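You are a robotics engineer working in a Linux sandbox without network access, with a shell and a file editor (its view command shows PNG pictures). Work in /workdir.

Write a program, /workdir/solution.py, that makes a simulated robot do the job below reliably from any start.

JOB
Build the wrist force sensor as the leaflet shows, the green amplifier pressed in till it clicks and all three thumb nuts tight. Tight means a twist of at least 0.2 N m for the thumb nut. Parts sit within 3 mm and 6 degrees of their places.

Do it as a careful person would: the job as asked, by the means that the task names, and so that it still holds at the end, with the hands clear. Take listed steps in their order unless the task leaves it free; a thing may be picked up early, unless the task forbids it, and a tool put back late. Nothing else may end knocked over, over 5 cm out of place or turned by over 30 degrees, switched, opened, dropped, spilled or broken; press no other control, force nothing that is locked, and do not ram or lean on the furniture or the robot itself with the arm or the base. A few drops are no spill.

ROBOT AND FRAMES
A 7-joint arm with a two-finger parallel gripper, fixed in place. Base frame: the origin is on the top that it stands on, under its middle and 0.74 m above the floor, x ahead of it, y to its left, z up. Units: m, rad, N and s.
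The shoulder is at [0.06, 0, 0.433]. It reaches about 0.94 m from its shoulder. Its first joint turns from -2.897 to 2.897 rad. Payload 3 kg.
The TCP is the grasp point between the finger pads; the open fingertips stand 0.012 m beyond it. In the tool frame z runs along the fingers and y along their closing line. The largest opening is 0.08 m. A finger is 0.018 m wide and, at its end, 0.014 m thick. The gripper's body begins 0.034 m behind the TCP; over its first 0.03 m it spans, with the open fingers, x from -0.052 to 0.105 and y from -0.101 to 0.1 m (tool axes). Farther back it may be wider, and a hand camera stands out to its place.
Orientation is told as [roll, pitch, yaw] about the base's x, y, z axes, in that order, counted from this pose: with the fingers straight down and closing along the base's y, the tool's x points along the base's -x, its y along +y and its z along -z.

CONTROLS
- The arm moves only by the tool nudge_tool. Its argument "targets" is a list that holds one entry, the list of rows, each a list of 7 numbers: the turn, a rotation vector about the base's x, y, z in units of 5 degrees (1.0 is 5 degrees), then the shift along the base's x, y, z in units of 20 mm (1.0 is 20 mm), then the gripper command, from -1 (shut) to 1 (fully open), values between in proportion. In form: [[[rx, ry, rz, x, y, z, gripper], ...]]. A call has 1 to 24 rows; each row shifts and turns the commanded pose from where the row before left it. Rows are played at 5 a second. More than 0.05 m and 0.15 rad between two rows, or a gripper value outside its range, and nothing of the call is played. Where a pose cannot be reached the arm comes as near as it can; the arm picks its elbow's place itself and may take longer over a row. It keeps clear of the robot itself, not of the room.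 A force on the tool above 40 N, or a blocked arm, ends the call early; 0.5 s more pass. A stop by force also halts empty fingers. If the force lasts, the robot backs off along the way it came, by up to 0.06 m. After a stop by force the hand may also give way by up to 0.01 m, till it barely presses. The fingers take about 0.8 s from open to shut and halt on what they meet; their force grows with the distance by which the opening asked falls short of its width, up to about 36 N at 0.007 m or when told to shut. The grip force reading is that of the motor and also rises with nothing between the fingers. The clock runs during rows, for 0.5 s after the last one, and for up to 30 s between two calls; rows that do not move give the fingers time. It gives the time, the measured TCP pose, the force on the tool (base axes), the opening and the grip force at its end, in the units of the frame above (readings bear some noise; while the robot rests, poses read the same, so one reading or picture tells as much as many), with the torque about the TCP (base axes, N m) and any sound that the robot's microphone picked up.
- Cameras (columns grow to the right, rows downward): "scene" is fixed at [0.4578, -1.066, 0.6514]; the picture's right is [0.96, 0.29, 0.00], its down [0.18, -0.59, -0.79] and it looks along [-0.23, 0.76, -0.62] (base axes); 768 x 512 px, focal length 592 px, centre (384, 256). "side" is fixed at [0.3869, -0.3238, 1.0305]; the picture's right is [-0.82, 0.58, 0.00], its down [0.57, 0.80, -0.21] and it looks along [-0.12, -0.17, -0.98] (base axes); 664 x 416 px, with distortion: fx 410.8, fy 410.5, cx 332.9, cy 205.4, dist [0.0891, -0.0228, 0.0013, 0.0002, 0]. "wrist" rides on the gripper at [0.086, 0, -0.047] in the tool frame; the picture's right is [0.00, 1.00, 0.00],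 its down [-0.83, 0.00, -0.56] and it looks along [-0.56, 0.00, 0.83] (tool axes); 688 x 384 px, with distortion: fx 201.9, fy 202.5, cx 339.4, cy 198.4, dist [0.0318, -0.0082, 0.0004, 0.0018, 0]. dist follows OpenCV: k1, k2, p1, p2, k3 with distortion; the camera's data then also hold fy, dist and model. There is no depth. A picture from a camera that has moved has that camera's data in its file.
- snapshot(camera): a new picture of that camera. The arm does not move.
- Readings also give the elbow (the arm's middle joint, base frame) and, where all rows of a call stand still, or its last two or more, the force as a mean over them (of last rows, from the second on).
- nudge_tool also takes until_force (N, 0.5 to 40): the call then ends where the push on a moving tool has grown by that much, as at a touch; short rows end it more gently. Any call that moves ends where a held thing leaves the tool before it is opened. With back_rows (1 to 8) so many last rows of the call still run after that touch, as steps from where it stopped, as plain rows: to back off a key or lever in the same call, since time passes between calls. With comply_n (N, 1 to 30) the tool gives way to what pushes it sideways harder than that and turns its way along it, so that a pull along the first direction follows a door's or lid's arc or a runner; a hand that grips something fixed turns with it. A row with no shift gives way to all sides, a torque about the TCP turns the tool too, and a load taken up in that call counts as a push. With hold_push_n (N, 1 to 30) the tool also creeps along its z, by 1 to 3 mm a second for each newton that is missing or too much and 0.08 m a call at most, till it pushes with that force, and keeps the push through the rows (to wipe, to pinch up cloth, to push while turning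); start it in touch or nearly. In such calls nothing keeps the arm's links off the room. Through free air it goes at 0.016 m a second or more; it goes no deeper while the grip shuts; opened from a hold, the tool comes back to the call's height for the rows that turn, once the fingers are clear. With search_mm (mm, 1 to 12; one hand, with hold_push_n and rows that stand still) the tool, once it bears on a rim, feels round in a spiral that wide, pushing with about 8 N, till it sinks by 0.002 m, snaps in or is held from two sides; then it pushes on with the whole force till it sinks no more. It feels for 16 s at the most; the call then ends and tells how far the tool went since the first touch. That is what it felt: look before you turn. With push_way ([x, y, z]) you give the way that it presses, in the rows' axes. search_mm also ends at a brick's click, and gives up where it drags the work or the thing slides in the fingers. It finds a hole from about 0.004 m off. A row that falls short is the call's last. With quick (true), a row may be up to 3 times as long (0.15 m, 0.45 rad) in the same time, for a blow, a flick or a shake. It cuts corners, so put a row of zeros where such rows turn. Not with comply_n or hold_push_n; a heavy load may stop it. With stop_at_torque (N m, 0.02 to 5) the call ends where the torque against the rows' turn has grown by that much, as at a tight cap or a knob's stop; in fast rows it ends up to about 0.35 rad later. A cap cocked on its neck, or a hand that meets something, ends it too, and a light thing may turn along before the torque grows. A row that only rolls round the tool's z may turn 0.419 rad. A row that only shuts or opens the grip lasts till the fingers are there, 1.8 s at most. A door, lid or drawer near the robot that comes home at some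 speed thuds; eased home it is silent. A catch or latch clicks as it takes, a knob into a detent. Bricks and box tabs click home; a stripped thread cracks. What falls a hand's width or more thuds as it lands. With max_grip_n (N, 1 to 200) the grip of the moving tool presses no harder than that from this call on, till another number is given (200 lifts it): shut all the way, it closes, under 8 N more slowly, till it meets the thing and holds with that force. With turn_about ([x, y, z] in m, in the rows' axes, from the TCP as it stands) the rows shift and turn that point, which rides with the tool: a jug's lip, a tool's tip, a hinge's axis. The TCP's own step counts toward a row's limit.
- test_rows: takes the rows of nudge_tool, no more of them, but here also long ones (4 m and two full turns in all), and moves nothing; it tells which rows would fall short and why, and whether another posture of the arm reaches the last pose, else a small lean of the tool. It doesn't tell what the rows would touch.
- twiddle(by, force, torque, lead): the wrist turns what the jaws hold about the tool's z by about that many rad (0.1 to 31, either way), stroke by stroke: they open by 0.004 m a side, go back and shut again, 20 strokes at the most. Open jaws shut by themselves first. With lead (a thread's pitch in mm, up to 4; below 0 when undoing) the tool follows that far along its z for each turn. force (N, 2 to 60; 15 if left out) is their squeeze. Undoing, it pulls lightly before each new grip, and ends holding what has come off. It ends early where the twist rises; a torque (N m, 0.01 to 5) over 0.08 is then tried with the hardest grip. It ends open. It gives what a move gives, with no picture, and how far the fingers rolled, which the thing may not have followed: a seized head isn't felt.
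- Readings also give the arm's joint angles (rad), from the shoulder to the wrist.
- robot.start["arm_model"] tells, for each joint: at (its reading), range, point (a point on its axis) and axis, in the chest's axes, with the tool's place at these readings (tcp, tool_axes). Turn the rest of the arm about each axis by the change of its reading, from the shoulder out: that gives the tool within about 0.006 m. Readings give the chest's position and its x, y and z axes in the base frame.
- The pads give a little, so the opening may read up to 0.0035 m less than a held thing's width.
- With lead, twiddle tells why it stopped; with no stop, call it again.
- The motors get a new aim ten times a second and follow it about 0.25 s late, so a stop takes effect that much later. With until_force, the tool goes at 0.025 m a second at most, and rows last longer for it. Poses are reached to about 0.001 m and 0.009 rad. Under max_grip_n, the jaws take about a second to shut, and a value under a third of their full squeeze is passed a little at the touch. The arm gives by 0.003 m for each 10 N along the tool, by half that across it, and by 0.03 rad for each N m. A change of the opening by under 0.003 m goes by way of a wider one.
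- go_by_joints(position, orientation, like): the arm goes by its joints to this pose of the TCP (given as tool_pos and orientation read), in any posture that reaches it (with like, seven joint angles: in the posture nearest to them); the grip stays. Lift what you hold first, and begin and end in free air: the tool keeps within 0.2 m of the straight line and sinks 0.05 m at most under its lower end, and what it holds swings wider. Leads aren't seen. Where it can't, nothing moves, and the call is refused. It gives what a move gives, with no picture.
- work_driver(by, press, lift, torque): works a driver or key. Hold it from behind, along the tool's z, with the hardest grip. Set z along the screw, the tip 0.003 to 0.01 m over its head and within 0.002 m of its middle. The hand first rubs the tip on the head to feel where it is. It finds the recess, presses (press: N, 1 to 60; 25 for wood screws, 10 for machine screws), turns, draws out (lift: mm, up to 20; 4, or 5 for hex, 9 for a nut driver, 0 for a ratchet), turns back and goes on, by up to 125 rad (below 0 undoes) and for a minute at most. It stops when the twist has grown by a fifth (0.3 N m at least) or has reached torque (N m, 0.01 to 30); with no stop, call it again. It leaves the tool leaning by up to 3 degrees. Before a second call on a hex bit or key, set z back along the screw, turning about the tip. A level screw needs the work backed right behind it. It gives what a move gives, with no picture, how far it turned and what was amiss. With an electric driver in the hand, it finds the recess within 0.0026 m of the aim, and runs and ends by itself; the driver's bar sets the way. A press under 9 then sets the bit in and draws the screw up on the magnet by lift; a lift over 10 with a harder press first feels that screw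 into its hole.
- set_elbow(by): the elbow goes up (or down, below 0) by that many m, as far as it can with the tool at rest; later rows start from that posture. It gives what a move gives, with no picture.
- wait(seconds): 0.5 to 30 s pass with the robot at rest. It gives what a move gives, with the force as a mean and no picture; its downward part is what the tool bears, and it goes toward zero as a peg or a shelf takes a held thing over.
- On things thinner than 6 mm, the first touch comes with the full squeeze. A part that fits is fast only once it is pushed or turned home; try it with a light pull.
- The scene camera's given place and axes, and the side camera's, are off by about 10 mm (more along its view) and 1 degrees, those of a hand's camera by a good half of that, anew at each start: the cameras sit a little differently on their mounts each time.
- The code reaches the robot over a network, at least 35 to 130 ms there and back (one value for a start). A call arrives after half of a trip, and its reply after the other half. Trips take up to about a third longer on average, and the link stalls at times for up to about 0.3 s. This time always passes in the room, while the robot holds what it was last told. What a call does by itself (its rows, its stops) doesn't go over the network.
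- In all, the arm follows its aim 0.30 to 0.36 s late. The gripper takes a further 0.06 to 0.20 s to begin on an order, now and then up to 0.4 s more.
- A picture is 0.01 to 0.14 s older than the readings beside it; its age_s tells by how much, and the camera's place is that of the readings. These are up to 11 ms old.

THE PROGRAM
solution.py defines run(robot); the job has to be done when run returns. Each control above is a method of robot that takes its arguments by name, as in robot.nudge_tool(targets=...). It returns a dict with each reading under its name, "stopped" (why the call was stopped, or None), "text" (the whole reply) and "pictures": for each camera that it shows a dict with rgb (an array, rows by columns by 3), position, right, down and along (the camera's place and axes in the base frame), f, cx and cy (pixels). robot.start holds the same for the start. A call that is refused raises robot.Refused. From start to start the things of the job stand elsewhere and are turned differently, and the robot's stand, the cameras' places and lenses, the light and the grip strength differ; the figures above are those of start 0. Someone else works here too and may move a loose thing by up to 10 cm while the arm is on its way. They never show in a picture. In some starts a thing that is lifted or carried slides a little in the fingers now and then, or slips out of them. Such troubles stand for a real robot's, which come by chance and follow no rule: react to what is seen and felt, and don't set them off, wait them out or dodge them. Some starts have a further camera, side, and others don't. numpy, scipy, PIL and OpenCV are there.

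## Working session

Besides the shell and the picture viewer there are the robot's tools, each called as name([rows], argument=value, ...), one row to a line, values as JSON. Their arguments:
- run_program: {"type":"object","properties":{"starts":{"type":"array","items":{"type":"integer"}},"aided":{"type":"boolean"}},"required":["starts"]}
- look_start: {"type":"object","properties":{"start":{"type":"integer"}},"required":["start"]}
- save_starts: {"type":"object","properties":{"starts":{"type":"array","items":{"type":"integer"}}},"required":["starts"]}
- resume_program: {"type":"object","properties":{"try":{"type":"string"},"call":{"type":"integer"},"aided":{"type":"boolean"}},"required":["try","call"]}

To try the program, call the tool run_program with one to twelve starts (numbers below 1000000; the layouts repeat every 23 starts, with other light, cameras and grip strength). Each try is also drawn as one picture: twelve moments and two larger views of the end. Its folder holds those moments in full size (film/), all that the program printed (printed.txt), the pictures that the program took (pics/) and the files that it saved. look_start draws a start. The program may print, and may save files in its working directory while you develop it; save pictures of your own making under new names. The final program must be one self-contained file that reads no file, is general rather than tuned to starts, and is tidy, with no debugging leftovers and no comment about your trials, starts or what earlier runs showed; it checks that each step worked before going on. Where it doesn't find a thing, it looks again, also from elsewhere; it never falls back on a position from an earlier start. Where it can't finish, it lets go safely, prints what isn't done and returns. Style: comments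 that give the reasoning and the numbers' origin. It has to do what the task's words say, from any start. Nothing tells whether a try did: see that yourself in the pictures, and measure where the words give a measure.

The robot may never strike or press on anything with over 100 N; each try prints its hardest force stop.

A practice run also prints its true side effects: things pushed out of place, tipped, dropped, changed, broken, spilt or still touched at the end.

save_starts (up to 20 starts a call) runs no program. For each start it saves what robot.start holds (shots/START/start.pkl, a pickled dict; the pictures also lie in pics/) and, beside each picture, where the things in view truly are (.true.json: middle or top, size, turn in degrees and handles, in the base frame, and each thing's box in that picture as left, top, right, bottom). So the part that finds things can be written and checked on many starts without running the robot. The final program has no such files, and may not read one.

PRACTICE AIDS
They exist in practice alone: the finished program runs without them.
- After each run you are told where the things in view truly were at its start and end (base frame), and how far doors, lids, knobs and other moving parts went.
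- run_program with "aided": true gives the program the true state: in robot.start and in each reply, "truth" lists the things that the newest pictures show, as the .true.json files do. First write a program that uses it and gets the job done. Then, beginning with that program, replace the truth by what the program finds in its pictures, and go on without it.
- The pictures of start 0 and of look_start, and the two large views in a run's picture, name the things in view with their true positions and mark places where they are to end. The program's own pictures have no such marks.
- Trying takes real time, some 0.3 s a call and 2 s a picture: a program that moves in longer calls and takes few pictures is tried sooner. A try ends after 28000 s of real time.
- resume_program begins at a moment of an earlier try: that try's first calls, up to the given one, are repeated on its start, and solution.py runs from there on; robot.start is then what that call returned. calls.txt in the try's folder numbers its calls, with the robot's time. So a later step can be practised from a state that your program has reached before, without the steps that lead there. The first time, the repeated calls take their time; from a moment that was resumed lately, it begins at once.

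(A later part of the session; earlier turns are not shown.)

```bash
cd /workdir; ls; wc -l src/*.py; cat mk.sh; cat src/10_head.py src/15_parts.py src/20_arm.py
```

```text
__pycache__
base.py
bench_16.pkl
bench_18.pkl
brief.py
cal.pkl
cases.pkl
dev.py
e0.txt
e1.txt
expA.py
expB.py
exph.py
geo.py
inject.py
kin.py
lib.py
mk.sh
mont.py
nud.pkl
pics
prep.py
probe_lib.py
probe_slip.py
res.sh
run_probe.py
runs
shots
show.py
slipstat.py
solution.py
src
src_v1
src_v2
src_v3
src_v4
start0
t1.py
t10.py
t11.py
t12.py
t13.py
t14.py
t15.py
t16.py
t17.py
t18.py
t19.py
t2.py
t20.py
t21.py
t22.py
t3.py
t30.py
t31.py
t32.py
t33.py
t34.py
t35.py
t36.py
t37.py
t38.py
t39.py
t4.py
t40.py
t41.py
t42.py
t43.py
t44.py
t45.py
t46.py
t47.py
t48.py
t5.py
t6.py
t7.py
t8.py
t9.py
v
v_amp66.png
v_map19.png
v_nut88.png
v_nutmask.png
v_pose.png
x.pkl
   62 src/10_head.py
  142 src/15_parts.py
  292 src/20_arm.py
   94 src/30_view.py
  108 src/35_fit.py
  127 src/40_find.py
  141 src/45_stray.py
  224 src/50_bench.py
  174 src/60_plan.py
  472 src/70_build.py
 1836 total
cd /workdir; cat src/*.py dev.py > solution.py
python - "$1" <<'P'
import pickle,sys
S={i:pickle.load(open(f'/workdir/shots/{i}/start.pkl','rb'))['tool_pos'] for i in range(23)}
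open('/workdir/solution.py','a').write(open('/workdir/inject.py').read().replace('__STARTS__',repr(S)).replace('__INJECT__',sys.argv[1] or '{}'))
P
python -m py_compile solution.py
"""Builds the wrist force sensor in the leaflet's order.

The hand's camera finds the flange and the parts. Each part is measured again from close by, carried
low and round the sensor, and set in by feel; then the step is checked. A part that gets away is
looked for, stood upright on the bench and taken again.
"""
from contextlib import suppress
from copy import copy
from dataclasses import dataclass
from functools import cache, cached_property
from itertools import islice

import cv2
import numpy as np
from scipy.optimize import least_squares
from scipy.spatial.transform import Rotation

MM = 0.001
DEG = np.pi / 180
UP = np.array([0.0, 0.0, 1.0])


class Trouble(Exception):
    """The work cannot go on; the text says what is amiss."""


class Dropped(Exception):
    """The part has left the fingers."""


def wrap(angle, period=2 * np.pi):
    return (angle + period / 2) % period - period / 2


def heading(angle):
    return np.array([np.cos(angle), np.sin(angle)])


def bearing(origin, p):
    return np.arctan2(p[1] - origin[1], p[0] - origin[0])


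def apart(a, b):
    """Distance in plan."""
    return float(np.hypot(a[0] - b[0], a[1] - b[1]))


def point(xy, z):
    return np.array([xy[0], xy[1], z])


def spun(yaw):
    return Rotation.from_euler("z", yaw).as_matrix()


def arc(origin, a, b, step, long_way=False):
    """Places from a to b, about step apart, that go round the origin."""
    first, turn = bearing(origin, a), wrap(bearing(origin, b) - bearing(origin, a))
    turn -= long_way * np.copysign(2 * np.pi, turn)
    radii = apart(a, origin), apart(b, origin)
    count = int(np.ceil(np.hypot(radii[1] - radii[0], max(radii) * turn) / step)) + 1
    return origin + (np.linspace(*radii, count) * heading(first + np.linspace(0, turn, count))).T


# ---------------------------------------------------------------- the kit

# Sizes as measured in close pictures and with the fingers; heights count from the bench.
RIM_R, RIM_Z = 66 * MM, 15.5 * MM            # the flange's metal rim
DISC_R, DISC_Z = 55 * MM, 21.7 * MM          # the black disc on it
SOCKET_HALF, SOCKET_Z = 13 * MM, 26 * MM     # middle line of the cream socket's frame
STUD_CIRCLE, STUD_R, STUD_Z = 42 * MM, 4 * MM, 78 * MM
POCKET_CIRCLE = 38 * MM                      # the pockets lie midway between the studs
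THIRDS = np.arange(3) * 120 * DEG
RING_WALL = 58.1 * MM                        # radius of the middle of the ring's wall
BOSS_Z, PIN_Z = 21 * MM, 25 * MM             # the tops of the plate's boss and of a cell's pin
BORE_R = 4.8 * MM                            # the holes in the plate and the bushes
NUT_HOME = 68 * MM                           # a tight nut's foot, on the bush
PITCH = 1.25                                 # mm, the usual one for the studs' 8 mm


@dataclass(frozen=True)
class Kind:
    name: str
    colour: str
    radius: float    # of the body
    height: float    # of the body, without a pin or boss
    width: float     # where the fingers take it
    grip: float      # height of the fingertips over its foot
    entry: float     # height of its foot where it meets its place in the sensor
    seat: float      # height of its foot when it is set in


# Each grip is as low as it can be with the hand's body, which begins 46 mm behind the fingertips,
# still above the studs when the part is seated. So a cell goes by its pin.
AMPLIFIER = Kind("amplifier", "green", *np.array([12.5, 16, 21, 8.5, 26, 22]) * MM)
CELL = Kind("load cell", "metal", *np.array([12.7, 16, 8, 18, 22, 16]) * MM)
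CAP = Kind("load cap", "yellow", *np.array([8.5, 11.5, 18, 3, 41, 34]) * MM)
RING = Kind("housing ring", "blue", *np.array([60.3, 30, 4.3, 20, 22, 16]) * MM)
PLATE = Kind("tool plate", "metal", *np.array([60.8, 7, 29.4, 10, 78, 46]) * MM)
BUSH = Kind("preload bush", "yellow", *np.array([9.8, 14.7, 20, 4, 78, 53]) * MM)
NUT = Kind("thumb nut", "black", *np.array([12.4, 16, 26, 4, 78, 76]) * MM)
KINDS = (AMPLIFIER, CELL, CAP, RING, PLATE, BUSH, NUT)
LARGE = (RING, PLATE)
STEPS = [(kind, number) for kind in KINDS for number in range(1 if kind in (AMPLIFIER, *LARGE) else 3)]

# Half sections, from the middle of the foot round to the top: radius and height in mm, and whether
# the stretch up to that corner is a marking: the chip, the red band, a hole.
SECTIONS = {
    AMPLIFIER: [(0, 0, 0), (10.5, 0, 0), (10.5, 16, 0), (4.6, 16, 0), (0, 16, 1)],
    CELL: [(0, 0, 0), (12.7, 0, 0), (12.7, 9.5, 0), (12.7, 15, 1), (12, 16, 0), (4, 16, 0), (4, 25, 0), (0, 25, 0)],
    CAP: [(0, 0, 0), (4.3, 0, 1), (8.5, 0, 0), (8.5, 11.5, 0), (0, 11.5, 0)],
    RING: [(56, 0, 0), (60.3, 0, 0), (60.3, 30, 0), (56, 30, 0), (56, 0, 0)],
    PLATE: [(0, 0, 0), (60.8, 0, 0), (60.8, 7, 0), (14.7, 7, 0), (14.7, 21, 0), (0, 21, 0)],
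    BUSH: [(0, 0, 0), (4.8, 0, 1), (9.8, 0, 0), (9.8, 14.7, 0), (4.8, 14.7, 0), (0, 14.7, 1)],
    NUT: [(0, 0, 0), (9, 0, 0), (9, 4, 0), (12.6, 4, 0), (12.6, 16, 0), (0, 16, 0)],
}


def rounds(kind):
    """Points round a part's axis at unit radius, and the outward direction at each."""
    count = 48 if kind in LARGE else 20
    unit = np.c_[heading((np.arange(count) + 0.5) * 2 * np.pi / count).T, np.zeros(count)]
    if kind is AMPLIFIER:   # it is square
        unit = unit / abs(unit).max(1, keepdims=True)
        return unit, np.trunc(unit * 1.01)
    return unit, unit


@cache
def skin(kind):
    """Patches of a part's surface, from the middle of its body: places, normals times area, and markings."""
    unit, outward = rounds(kind)
    places, normals, marks = [], [], []
    for (r0, z0, _), (r1, z1, marked) in zip(SECTIONS[kind], SECTIONS[kind][1:]):
        steps = int(np.ceil(np.hypot(r1 - r0, z1 - z0) / (12 if kind in LARGE else 4)))
        for share in (np.arange(steps) + 0.5) / steps:
            r, z = r0 + share * (r1 - r0), z0 + share * (z1 - z0)
            places.append((r * unit + z * UP) * MM - kind.height / 2 * UP)
            normals.append(((z1 - z0) * outward - (r1 - r0) * UP) * 2 * np.pi * r / len(unit) / steps)
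            marks += [marked] * len(unit)
    return np.concatenate(places), np.concatenate(normals), np.array(marks, bool)


@cache
def rims(kind):
    """Points on a part's round edges, without the hollow ones: places, and the normals of the faces on both sides."""
    unit, outward = rounds(kind)
    section = np.array(SECTIONS[kind] + SECTIONS[kind][1:2] * (kind is RING))[:, :2] * MM
    ways = np.diff(section, axis=0)
    edges = [[r * unit + (z - kind.height / 2) * UP, a[1] * outward - a[0] * UP, b[1] * outward - b[0] * UP]
             for (r, z), a, b in zip(section[1:], ways, ways[1:]) if a[0] * b[1] >= a[1] * b[0]]
    return np.concatenate(edges, axis=1)


@dataclass(eq=False)
class Part:
    """A part and its pose: the middle of its body, and its axes, of which z points to its top."""
    kind: Kind
    middle: np.ndarray
    axes: np.ndarray
    detail: float = 0.0   # how large it showed when last seen, in pixels to the metre

    @property
    def xy(self):
        return self.middle[:2]

    @property
    def yaw(self):
        return bearing((0, 0), self.axes[:, 0])

    @property
    def tilt(self):
        return np.arccos(np.clip(self.axes[2, 2], -1, 1))

    @property
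    def foot(self):
        return self.points[:, 2].min()

    @property
    def stands(self):
        """Whether it stands upright on the bench. No part can rest there at a small tilt."""
        return self.tilt < (5 if self.kind in LARGE else 25) * DEG and self.middle[2] < self.kind.height / 2 + 3 * MM

    @cached_property
    def points(self):
        return self.middle + np.r_[skin(self.kind)[0], rims(self.kind)[0]] @ self.axes.T

    @cached_property
    def tubes(self):
        """Upright tubes that enclose its body, and its pin or boss: place, inner and outer radius, top."""
        beyond = (self.points - self.middle) @ self.axes[:, 2] > self.kind.height / 2 + 0.1 * MM
        tubes = []
        for points in filter(len, (self.points[~beyond], self.points[beyond])):
            xy = points[:, :2].mean(0)
            radius = np.hypot(*(points[:, :2] - xy).T)
            tubes.append((xy, radius.min() * (self.kind is RING), radius.max(), points[:, 2].max()))
        return tubes

    def moved(self, shift, turn):
        return Part(self.kind, shift + turn @ self.middle, turn @ self.axes)


def standing(kind, xy, yaw=0.0, foot=0.0):
    return Part(kind, point(xy, foot + kind.height / 2), spun(yaw))


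# ---------------------------------------------------------------- the arm

FINGERS_DOWN = np.diag([-1.0, 1.0, -1.0])   # the tool's axes at orientation zero
SHOULDER = np.array([0.06, 0.0])
TIP = 12 * MM        # the fingertips stand this far beyond the TCP
TRAVEL_Z = 0.135     # TCP height at which a held part clears the studs and the robot's stand
HOVER_Z = 0.095      # TCP height at which the empty fingers just clear the studs
GATE = 0.35          # from this radius on, every posture reaches and the hand can spin freely


def attitude(yaw, lean=0.0):
    """Tool axes with a level closing line. A lean above zero raises the camera."""
    return Rotation.from_euler("yz", np.transpose([lean, yaw])).as_matrix() @ FINGERS_DOWN


def yaw_and_lean(axes):
    yaw = np.arctan2(-axes[0, 1], axes[1, 1])
    return np.array([yaw, np.arctan2(-axes[:2, 2] @ heading(yaw), -axes[2, 2])])


def polar(p):
    return apart(p, SHOULDER), bearing(SHOULDER, p)


def gate(p, reach=GATE):
    """The nearest place, p itself or outward of it, from which the arm may travel."""
    radius, angle = polar(p)
    return point(SHOULDER + max(radius, reach) * heading(angle), p[2])


def rolled(joints):
    return abs(joints[4]) > 1.5


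def over(p, joints):
    """Where the arm arrives for p. With the forearm rolled, it can come straight down anywhere."""
    above = point(p, max(p[2], TRAVEL_Z))
    return above if rolled(joints) else gate(above)


class Kinematics:
    """The arm's model, used to choose postures that stay off the joints' ends and the walls."""

    def __init__(self, start):
        model = start["arm_model"]
        chest = np.array(start["chest position"])
        self.home = np.array(model["at"])
        self.low, self.high = np.array(model["range"]).T
        self.points = np.array(model["point"]) + chest
        self.axes = np.array(model["axis"]) / np.linalg.norm(model["axis"], axis=1)[:, None]
        self.tcp = np.array(model["tcp"]) + chest
        self.tool = np.array(model["tool_axes"]).T
        self.open_side = polar(self.tcp)[1]   # a direction in which there is room for the elbow

    def forward(self, joints):
        """TCP, tool axes, Jacobian and elbow."""
        turns = Rotation.from_rotvec(self.axes * (joints - self.home)[:, None]).as_matrix()
        rot, shift = np.eye(3), np.zeros(3)
        axes, points = [], []
        for turn, axis, p in zip(turns, self.axes, self.points):
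            axes.append(rot @ axis)
            points.append(rot @ p + shift)
            shift = shift + rot @ (p - turn @ p)
            rot = rot @ turn
        tcp = rot @ self.tcp + shift
        return tcp, rot @ self.tool, np.r_[np.cross(axes, tcp - points).T, np.transpose(axes)], points[3]

    def solve(self, p, axes, seed, pull=(1, 0.2, 2, 0.2, 3, 0.2, 0.2)):
        """Joints near seed for this pose, or None. The pull tells how closely each one keeps to its seed."""
        weight = np.array([1, 1, 1, 0.2, 0.2, 0.2])
        pull = np.diag(pull) * 2e-6
        joints = np.clip(seed, self.low, self.high)
        for _ in range(40):
            at, now, jacobian, _ = self.forward(joints)
            error = weight * np.r_[p - at, Rotation.from_matrix(axes @ now.T).as_rotvec()]
            jacobian = jacobian * weight[:, None]
            step = np.linalg.solve(jacobian.T @ jacobian + pull + (0.02 * error @ error + 1e-7) * np.eye(7),
                                   jacobian.T @ error + pull @ (seed - joints))
            joints = np.clip(joints + step / max(1, np.abs(step).max() / 0.2), self.low, self.high)
            if np.abs(step).max() < 1e-3:
                break
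        return joints if np.linalg.norm(error) < 2 * MM else None

    def safe(self, joints):
        """Whether the joints are off their ends, and the elbow is over the hand or towards the open side.

        The bench may stand against a wall, 0.07 m beyond the robot's stand, and the elbow is 0.2 m thick.
        """
        tcp, _, _, elbow = self.forward(joints)
        angles = np.linspace(polar(tcp)[1], self.open_side, 5)
        aside = abs((elbow[:2] - SHOULDER) @ heading(angles + 90 * DEG)).min()
        return aside < 0.1 and min((joints - self.low).min(), (self.high - joints).min()) > 0.08

    def seed(self, p, axes):
        """Roughly the plain posture: elbow up, and the wrist on the shoulder's side of the hand."""
        angle, middle = polar(p)[1], (self.low[6] + self.high[6]) / 2
        return np.array([angle, 0.4, 0, 2.5, 0, 0.2, middle + wrap(angle - yaw_and_lean(axes)[0] - middle)])

    def chain(self, poses, joints):
        """The joints after nudges through these poses, or None. A nudge turns the joints as little as it can."""
        for p, axes in poses:
            joints = self.solve(p, axes, joints, pull=np.zeros(7))
            if joints is None or not self.safe(joints):
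                return None
        return joints

    def posture(self, places, axes):
        """Joints over the first of these places, from which nudges reach them all, or None.

        The plain posture cannot come nearer than about 0.29 m. There the forearm is rolled to put
        the wrist outside, to that side for which the last joint can make up.
        """
        plain = self.seed(places[0], axes)
        roll = 2.3 * np.sign(plain[6] - (self.low[6] + self.high[6]) / 2)
        for seed in (plain, plain + roll * np.array([0, 0, 0, 0, 1, 0, -1])):
            above = over(places[0], seed)
            joints = self.solve(above, axes, seed)
            if joints is not None and rolled(joints) == rolled(seed):
                if self.chain([(p, axes) for p in (above, *places)], joints) is not None:
                    return joints
        return None

    def unrolled(self, joints, reach=GATE):
        """The plain posture outside this rolled one, with the hand upright and turned much the same."""
        at, axes, *_ = self.forward(joints)
        seed = self.seed(at, axes)
        seed[6] = np.clip(joints[6] + joints[4], self.low[6] + 0.3, self.high[6] - 0.3)
        return self.solve(gate(at, reach), attitude(seed[0] - seed[6]), seed)

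    def legs(self, first, last):
        """Postures on the way to the last one, the farthest first, each with the share of the way that it makes.

        A long move in or out by the joints strays from its height, so no leg makes more than 0.18 m of it.
        """
        start, goal = self.forward(first)[0], self.forward(last)[0]
        (r0, b0), (r1, b1) = polar(start), polar(goal)
        plain = not rolled(first) and not rolled(last)
        for share in np.array([1, 0.5, 0.27, 0.15]) / (1 + plain * int(abs(r1 - r0) / 0.18)):
            seed = first + share * (last - first)
            via = point(SHOULDER + (r0 + share * (r1 - r0)) * heading(b0 + share * (b1 - b0)), goal[2])
            joints = self.solve(via, self.forward(seed)[1], seed) if plain and share < 1 else None
            yield seed if joints is None else joints, share


class Arm:
    """Keeps the commanded pose (aim), as the rows of a nudge count from it."""

    def __init__(self, robot):
        self.robot = robot
        self.kinematics = Kinematics(robot.start)
        self.reading = robot.start
        self.aim, self.aim_axes = self.at, self.axes
        self.jaw = 1.0
        self.holding = None   # the width of what the fingers hold
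        self.snapped = False

    @property
    def at(self):
        return np.array(self.reading["tool_pos"])

    @property
    def axes(self):
        return Rotation.from_euler("xyz", self.reading["orientation"]).as_matrix() @ FINGERS_DOWN

    @property
    def joints(self):
        return np.array(self.reading["joint angles"])

    @property
    def width(self):
        return self.reading["gripper_width"]

    @property
    def force(self):
        return np.array(self.reading.get("mean force", self.reading["ft_force"]))

    def call(self, control, **arguments):
        self.reading = getattr(self.robot, control)(**arguments)
        text = self.reading["text"]
        self.snapped |= any("heard" in line and ("snap" in line or "click" in line) for line in text.splitlines())
        if self.reading["stopped"] or "out of reach" in text or "hold_push_n" in arguments:
            self.aim, self.aim_axes = self.at, self.axes
        if self.holding and ("left the tool" in text or self.width < 0.4 * self.holding):
            self.holding = None
            raise Dropped
        return self.reading

    def follow(self, poses, step=0.025, still=0, **options):
        """Goes straight from pose to pose, step metres a row. Tells whether it got there unhindered."""
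        rows, last, last_axes = [], self.aim, self.aim_axes
        for p, axes in poses:
            shift, turn = p - last, Rotation.from_matrix(axes @ last_axes.T).as_rotvec()
            count = int(np.ceil(max(np.linalg.norm(shift) / step, np.linalg.norm(turn) / 0.13) - 0.004))
            if count:
                rows += [[*(turn / count / (5 * DEG)).tolist(), *(shift / count / 0.02).tolist(), self.jaw]] * count
                last, last_axes = p, axes
        rows += [[0.0] * 6 + [self.jaw]] * still
        for first in range(0, len(rows), 24):
            reply = self.call("nudge_tool", targets=[rows[first:first + 24]], **options)
            if reply["stopped"] or "out of reach" in reply["text"]:
                return False
        self.aim, self.aim_axes = last, last_axes
        return True

    def move(self, p, axes=None, **options):
        start, start_axes = self.aim, self.aim_axes
        if self.follow([(p, start_axes if axes is None else axes)], **options):
            return True
        if axes is None and "on the row's line" in self.reading["text"]:   # a touch leaves the aim on that line
            way = (p - start) / np.linalg.norm(p - start)
            self.aim, self.aim_axes = start + way * ((self.at - start) @ way), start_axes
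        return False

    def shift(self, by, **options):
        return self.move(self.aim + by, **options)

    def rise(self, z):
        return self.move(point(self.aim, max(self.aim[2], z)))

    def settle(self, p):
        """The joints stick, and leave the tool up to 1 mm off its aim: aim off until it is there."""
        for _ in range(4):
            if apart(p, self.at) < 0.45 * MM or np.linalg.norm(self.force) > 4:
                break
            self.shift(0.6 * point(p - self.at, 0).clip(-2 * MM, 2 * MM), still=1)

    def roll(self, angle, step, **options):
        """Turns the hand about its own z, step radians a row. Tells whether it got there unhindered."""
        count = int(np.ceil(abs(angle) / step))
        turn = self.aim_axes[:, 2] * angle
        self.aim_axes = Rotation.from_rotvec(turn).as_matrix() @ self.aim_axes
        row = [*(turn / count / (5 * DEG)).tolist(), 0.0, 0.0, 0.0, self.jaw]
        return not self.call("nudge_tool", targets=[[row] * count], **options)["stopped"]

    def pause(self, rows=2, **options):
        return self.call("nudge_tool", targets=[[[0.0] * 6 + [self.jaw]] * rows], **options)

    def open(self, opening):
        self.holding = None
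        self.jaw = float(np.clip(opening / 0.04 - 1, -1, 1))
        self.pause()

    def grip(self, force):
        self.jaw = -1.0
        self.pause(max_grip_n=force)

    def go(self, joints):
        """One move by the joints. Tells whether the robot has agreed to it."""
        p, axes, *_ = self.kinematics.forward(joints)
        orientation = Rotation.from_matrix(axes @ FINGERS_DOWN).as_euler("xyz")
        try:
            self.call("go_by_joints", position=p.tolist(), orientation=orientation.tolist(), like=joints.tolist())
        except self.robot.Refused:
            return False
        if not self.reading["stopped"]:
            self.aim, self.aim_axes = p, axes
        return True

    def swing(self, joints):
        """Goes to this posture, keeping its height. Where a long leg is refused, shorter ones may do."""
        for _ in range(12 * (joints is not None)):
            made = next((share for leg, share in self.kinematics.legs(self.joints, joints) if self.go(leg)), None)
            if made is None or self.reading["stopped"]:
                break
            if made == 1:
                return True
        return False

    def unroll(self):
        """Brings the arm into the plain posture. Where that fails, it tries higher up and farther out."""
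        for reach in GATE + np.array([0, 0.03, 0.06]):
            if not rolled(self.joints) or self.swing(self.kinematics.unrolled(self.joints, reach)):
                return True
            self.rise(TRAVEL_Z)
        return False

    def withdraw(self, z):
        """Rises to z, and goes out to the gate in the plain posture. A rolled one cannot rise far."""
        return self.rise(TRAVEL_Z) and self.unroll() and self.move(gate(point(self.aim, max(z, self.aim[2]))))

    def travel(self, p, axes, joints, z=TRAVEL_Z):
        """Goes round the robot's foot, no lower than z, to a pose in free air by the posture chosen for it."""
        plain = self.kinematics.unrolled(joints) if rolled(joints) else joints
        if plain is None:
            return False
        place, turn, *_ = self.kinematics.forward(plain)
        z = max(z, place[2], self.aim[2])
        stages = [self.kinematics.solve(point(place, z), turn, plain)] if z > place[2] + 10 * MM else []
        stages += [plain, joints] if rolled(joints) else [plain]
        return self.withdraw(z) and all(map(self.swing, stages)) and self.move(p, axes)
```

```bash
cd /workdir; cat src/50_bench.py
```

```text
# ---------------------------------------------------------------- what stands where

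STAND = np.array([[-0.2, -0.135, 0.0], [0.147, 0.2, 0.1]])   # corners of the stand that carries the robot
KEEP_OFF = 15 * MM     # the arm's controller holds the gripper's body this far from it
MAP_CELL, MAP_HALF = 8 * MM, 0.64
TALLEST = 0.3          # nothing on the bench is as tall, not even the leaflet
SLOPE = 1.4            # the leaflet leans back by 0.19 m over its 0.265 m


def block(*corners):
    """Points about 8 mm apart on the edges of a hand's piece, from its (x, y, z) corners in mm."""
    return np.concatenate([np.linspace(a, b, int(np.linalg.norm(np.subtract(a, b)) / 8) + 2)
                           for a, b in zip(corners, corners[1:] + corners[:1])]) * MM


def slab(x0, x1, half, z):
    return block((x0, -half, z), (x1, -half, z), (x1, half, z), (x0, half, z))


# The hand in the tool's axes, from the robot's data and from pictures of it.
HAND_BODY = np.concatenate([slab(-15, 15, 101, -34), slab(-5, 5, 101, -34), slab(-19, 19, 101, -50),
                            slab(-25, 25, 101, -72), slab(-30, 30, 101, -92), slab(-52, -34, 17, -43),
                            slab(-52, -34, 17, -64), slab(-52, -34, 17, -85), slab(-55, 55, 60, -130)])
HAND_CAMERA = np.concatenate([block((72, y, -47), (90, y, -37), (105, y, -55), (85, y, -75), (40, y, -100))
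                              for y in (-14, 0, 14)])


def finger_points(opening):
    """The fingers are 14 mm thick at their ends and 26 mm at the hand."""
    gap = opening / MM / 2
    finger = np.concatenate([block((-9, gap, z), (9, gap, z), (9, gap + thick, z), (-9, gap + thick, z))
                             for z, thick in ((12, 14), (2, 15), (-10, 19), (-22, 24))])
    return np.concatenate([finger, finger * (1, -1, 1)])


def hand_points(opening):
    return np.concatenate([HAND_BODY, HAND_CAMERA, finger_points(opening)])


def stand_distance(points):
    """From the robot's stand; in plan if the points have no height."""
    low, high = STAND[:, :points.shape[-1]]
    return np.linalg.norm(np.maximum(np.maximum(low - points, points - high), 0), axis=-1)


def depth_in(region):
    """How far each cell of the map lies inside this region."""
    return cv2.distanceTransform(region.astype(np.uint8), cv2.DIST_L2, 5) * MAP_CELL


class Bench:
    """The sensor as far as it is built, the loose parts, and a map of how high anything else may be."""

    def __init__(self, centre, yaw):
        self.centre, self.yaw = centre, yaw
        self.fitted = []   # kind and number of each part in the sensor
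        self.parts = []
        self.failed = []   # grasps that have not worked
        self.grid = level_grid(centre, MAP_HALF, MAP_CELL, 0)
        self.dark = np.zeros(self.grid.shape[:2], bool)
        self.heights = np.full(self.grid.shape[:2], TALLEST, np.float32)
        self.bare = self.clutter = None

    def seat(self, kind, number):
        """A part as it sits in the sensor. The number tells which pocket or stud."""
        yaw = self.yaw + THIRDS[number] + 60 * DEG * (kind in (CELL, CAP))
        radius = {CELL: POCKET_CIRCLE, CAP: POCKET_CIRCLE, BUSH: STUD_CIRCLE, NUT: STUD_CIRCLE}.get(kind, 0)
        foot = NUT_HOME if kind is NUT and (kind, number) in self.fitted else kind.seat
        return standing(kind, self.centre + radius * heading(yaw), yaw, foot)

    @property
    def deck(self):
        """The lowest level at which a part can lie in the sensor."""
        return BUSH.seat if (PLATE, 0) in self.fitted else CELL.seat

    def short_of(self, kind):
        """Whether fewer parts of this kind are known than the sensor takes."""
        return sum(part.kind is kind for part in self.known()) < sum(other is kind for other, _ in STEPS)

    def known(self):
        return [self.seat(*place) for place in self.fitted] + self.parts

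    def tubes(self, skip=None):
        """The flange and the parts as upright tubes: place, inner and outer radius, top."""
        flange = [(self.centre, 0, *size) for size in ((RIM_R, RIM_Z), (DISC_R, DISC_Z), (1.5 * SOCKET_HALF, SOCKET_Z))]
        studs = [(self.centre + STUD_CIRCLE * heading(self.yaw + turn), 0, STUD_R, STUD_Z) for turn in THIRDS]
        return flange + studs + [tube for part in self.known() if part is not skip for tube in part.tubes]

    def outline(self, view):
        """The edges that show on top of the sensor, as far as it is built."""
        covered = (PLATE, 0) in self.fitted
        shown = [self.seat(kind, number) for kind, number in self.fitted[self.fitted.index((PLATE, 0)) if covered else 0:]]
        edges = [outline_of(part.kind, view, part.xy, part.yaw, 0, part.foot) for part in shown]
        if (RING, 0) not in self.fitted:
            edges.append(flange_outline(view, self.centre, self.yaw))
        return np.concatenate(edges)

    def rough_centre(self, views):
        """The middle of the round patch, as large as the flange, where none of these views shows the bench."""
        cell = 3 * MM
        grid = level_grid(self.centre, 0.21, cell, RIM_Z / 2)
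        bare = np.max([view.sample(view.bench, grid) for view in views], axis=0)
        for part in self.parts:
            bare[np.linalg.norm(grid[..., :2] - part.xy, axis=2) < part.kind.radius] = 1
        radius = np.linalg.norm(level_grid((0, 0), 30 * cell, cell, 0), axis=2) / RIM_R
        inside, around = radius < 1, (radius > 1.1) & (radius < 1.35)
        score = cv2.filter2D(bare, -1, around / around.sum() - inside / inside.sum())
        score -= np.linalg.norm(grid[..., :2] - self.centre, axis=2)   # of two alike, the nearer one wins
        return grid.reshape(-1, 3)[score.argmax(), :2]

    def better_place(self, views):
        """The flange's centre and yaw by these views, or None unless they fit clearly better than the old ones."""
        def shape(values, view):
            moved = copy(self)
            moved.centre, moved.yaw = values[:2], values[2]
            return moved.outline(view)

        old = np.r_[self.centre, self.yaw]
        share = fit(views, shape, old, [0.01 * MM, 0.01 * MM, 0.01 * DEG], (2,))[1]
        tries = [(old, (3, 2)), (old, (14, 8, 4, 2))]
        if len(views) > 1:   # it is followed far only by views from all sides
            rough = self.rough_centre(views)
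            tries += [(np.r_[rough, self.yaw + turn], (8, 4, 2)) for turn in np.arange(-40, 41, 10) * DEG]
        # Round edges fit at any yaw, so a large turn has to fit clearly better than a small one.
        new, better = max((fit(views, shape, guess, [4 * MM, 4 * MM, 3 * DEG], reaches) for guess, reaches in tries),
                          key=lambda result: result[1] - 0.1 * (abs(result[0][2] - self.yaw) > 5 * DEG))
        P('RES recentre', len(views), np.round((new - old) * (1000, 1000, 1 / DEG), 2), round(share, 2), round(better, 2))  #DEV
        return (new[:2], new[2]) if better > max(0.35, share + 0.1) else None

    def hidden(self, view):
        """The pixels of the hand, and those of the sensor as it will be when it is built."""
        hidden = np.zeros(view.bench.shape, np.uint8)
        hidden[int(view.finger_row):] = 1
        shape = silhouette(view, self.centre, (RIM_R, 0), (RIM_R, RIM_Z), (DISC_R, NUT_HOME + NUT.height))
        return cv2.fillConvexPoly(hidden, shape.astype(np.int32), 1) > 0

    def forget_gone(self, view):
        """Strikes the parts off the list where this view shows the bare bench."""
        bare = cv2.erode((view.bench & ~self.hidden(view)).astype(np.uint8), np.ones((3, 3)))
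        self.parts = [part for part in self.parts if view.sample(bare, part.points).mean() < 0.75]

    def notice(self, view):
        """Brings the list of parts up to date with this view."""
        self.forget_gone(view)
        for new in find_parts(view, self.hidden(view)):
            # No two parts stand within 20 mm of each other, and some kinds come only once.
            same = [old for old in self.parts if apart(old.xy, new.xy) < 0.02 and old.kind is not RING is not new.kind
                    or old.kind is new.kind and old.kind in (AMPLIFIER, *LARGE)]
            if all(new.detail > 0.8 * old.detail or apart(old.xy, new.xy) > 0.02 for old in same):
                self.parts = [part for part in self.parts if part not in same] + [new]

    def map_clutter(self, views):
        """Wherever a ray runs on to the bare bench, nothing stands as high as that ray."""
        for view in views:
            shown = np.arange(len(view.bench))[:, None] < view.finger_row
            self.dark |= view.sample(((view.warm < -0.12) | (view.bright < -0.6)) & shown, self.grid) > 0.5
            for z in (0.0, 0.03, 0.05, 0.07, 0.1, 0.14, 0.2):
                self.heights[(view.sample(view.bench & shown, self.grid + z * UP) > 0.9) & (self.heights > z)] = z
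        # The kit's own parts, and what they hide, are accounted for one by one.
        for xy, radius in [(self.centre, RIM_R)] + [(part.xy, part.kind.radius) for part in self.parts]:
            self.heights[self.distance(xy) < max(radius + 10 * MM, 35 * MM)] = 0
        self.bare = cv2.morphologyEx((self.heights == 0).astype(np.uint8), cv2.MORPH_OPEN, np.ones((5, 5)))
        top = max(cv2.findContours(self.bare, cv2.RETR_EXTERNAL, cv2.CHAIN_APPROX_SIMPLE)[0], key=cv2.contourArea)
        top = cv2.erode(cv2.fillConvexPoly(np.zeros_like(self.bare), cv2.convexHull(top), 1), np.ones((3, 3)))
        # Beyond the bench's edge, dark is the floor; and the robot's stand is known.
        free = self.dark & (top == 0) | (stand_distance(self.grid[..., :2]) < 20 * MM)
        clutter = cv2.morphologyEx(np.where(free, 0, self.heights), cv2.MORPH_OPEN, np.ones((3, 3)))
        clutter = cv2.GaussianBlur(cv2.dilate(clutter, np.ones((3, 3))), (0, 0), 1)
        # What no ray passes over is the leaflet or lies behind it, and rises from its foot no more steeply.
        self.clutter = np.minimum(clutter, 0.02 + SLOPE * depth_in(clutter > 0.02))

    def distance(self, xy):
        return np.linalg.norm(self.grid[..., :2] - xy, axis=2)

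    def clutter_at(self, points):
        return read_pixels(self.clutter, (points[..., :2] - self.grid[0, 0, :2]) / MAP_CELL)

    def intrusion(self, points):
        """The share of these points that lie where something unknown may stand."""
        return np.clip((self.clutter_at(points) - points[:, 2]) / 0.02, 0, 1).mean()

    def ceiling(self, a, b):
        """The tallest unknown thing that the hand, 0.11 m in radius, may pass on its way round the shoulder."""
        way = arc(SHOULDER, gate(a), gate(b), 0.03)
        return float(self.clutter[np.any([self.distance(xy) < 0.12 for xy in way], axis=0)].max(initial=0))

    def clearance(self, points, skip=None):
        """The least distance from these points to the sensor and to the loose parts."""
        least = 1.0
        for xy, inner, outer, top in self.tubes(skip):
            if apart(xy, points[0]) < 0.3:
                radius = np.hypot(*(points[:, :2] - xy).T)
                aside = np.maximum(radius - outer, inner - radius)
                least = min(least, np.hypot(aside.clip(0), (points[:, 2] - top).clip(0)).min())
        return least

    def lift_needed(self, points, margin):
        """How far each set of points has to rise to pass over everything by the margin.

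        Someone may have moved a part unseen, so the tallest one, the ring, is reckoned with everywhere.
        """
        top = np.maximum(self.clutter_at(points), RING.height)
        top[stand_distance(points[..., :2]) < KEEP_OFF + 2 * MM] = STAND[1, 2] + KEEP_OFF
        for xy, _, outer, height in self.tubes():
            if height > RING.height:
                top = np.maximum(top, height * (np.linalg.norm(points[..., :2] - xy, axis=-1) < outer + margin))
        return (top + margin - points[..., 2]).max(-1)

    def free_spots(self, kind, near):
        """Places on the bare bench within easy reach, the roomiest and nearest first."""
        room = depth_in(self.bare)
        for xy, _, outer, _ in self.tubes():
            room = np.minimum(room, self.distance(xy) - outer)
        reach = self.distance(SHOULDER)
        # To take the part again, the hand's body has to fit in beside the sensor and other tall things.
        headroom = np.minimum(self.distance(self.centre) - RIM_R, depth_in(self.clutter < 0.05)) - 0.06
        score = np.minimum(np.minimum(room - kind.radius, headroom), 0.06) - 0.1 * self.distance(near)
        score[(room < kind.radius + 15 * MM) | (reach < GATE + 0.02) | (reach > 0.66)] = -1
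        while score.max() > -1:
            xy = self.grid.reshape(-1, 3)[score.argmax(), :2]
            score[self.distance(xy) < 0.05] = -1
            yield xy
```

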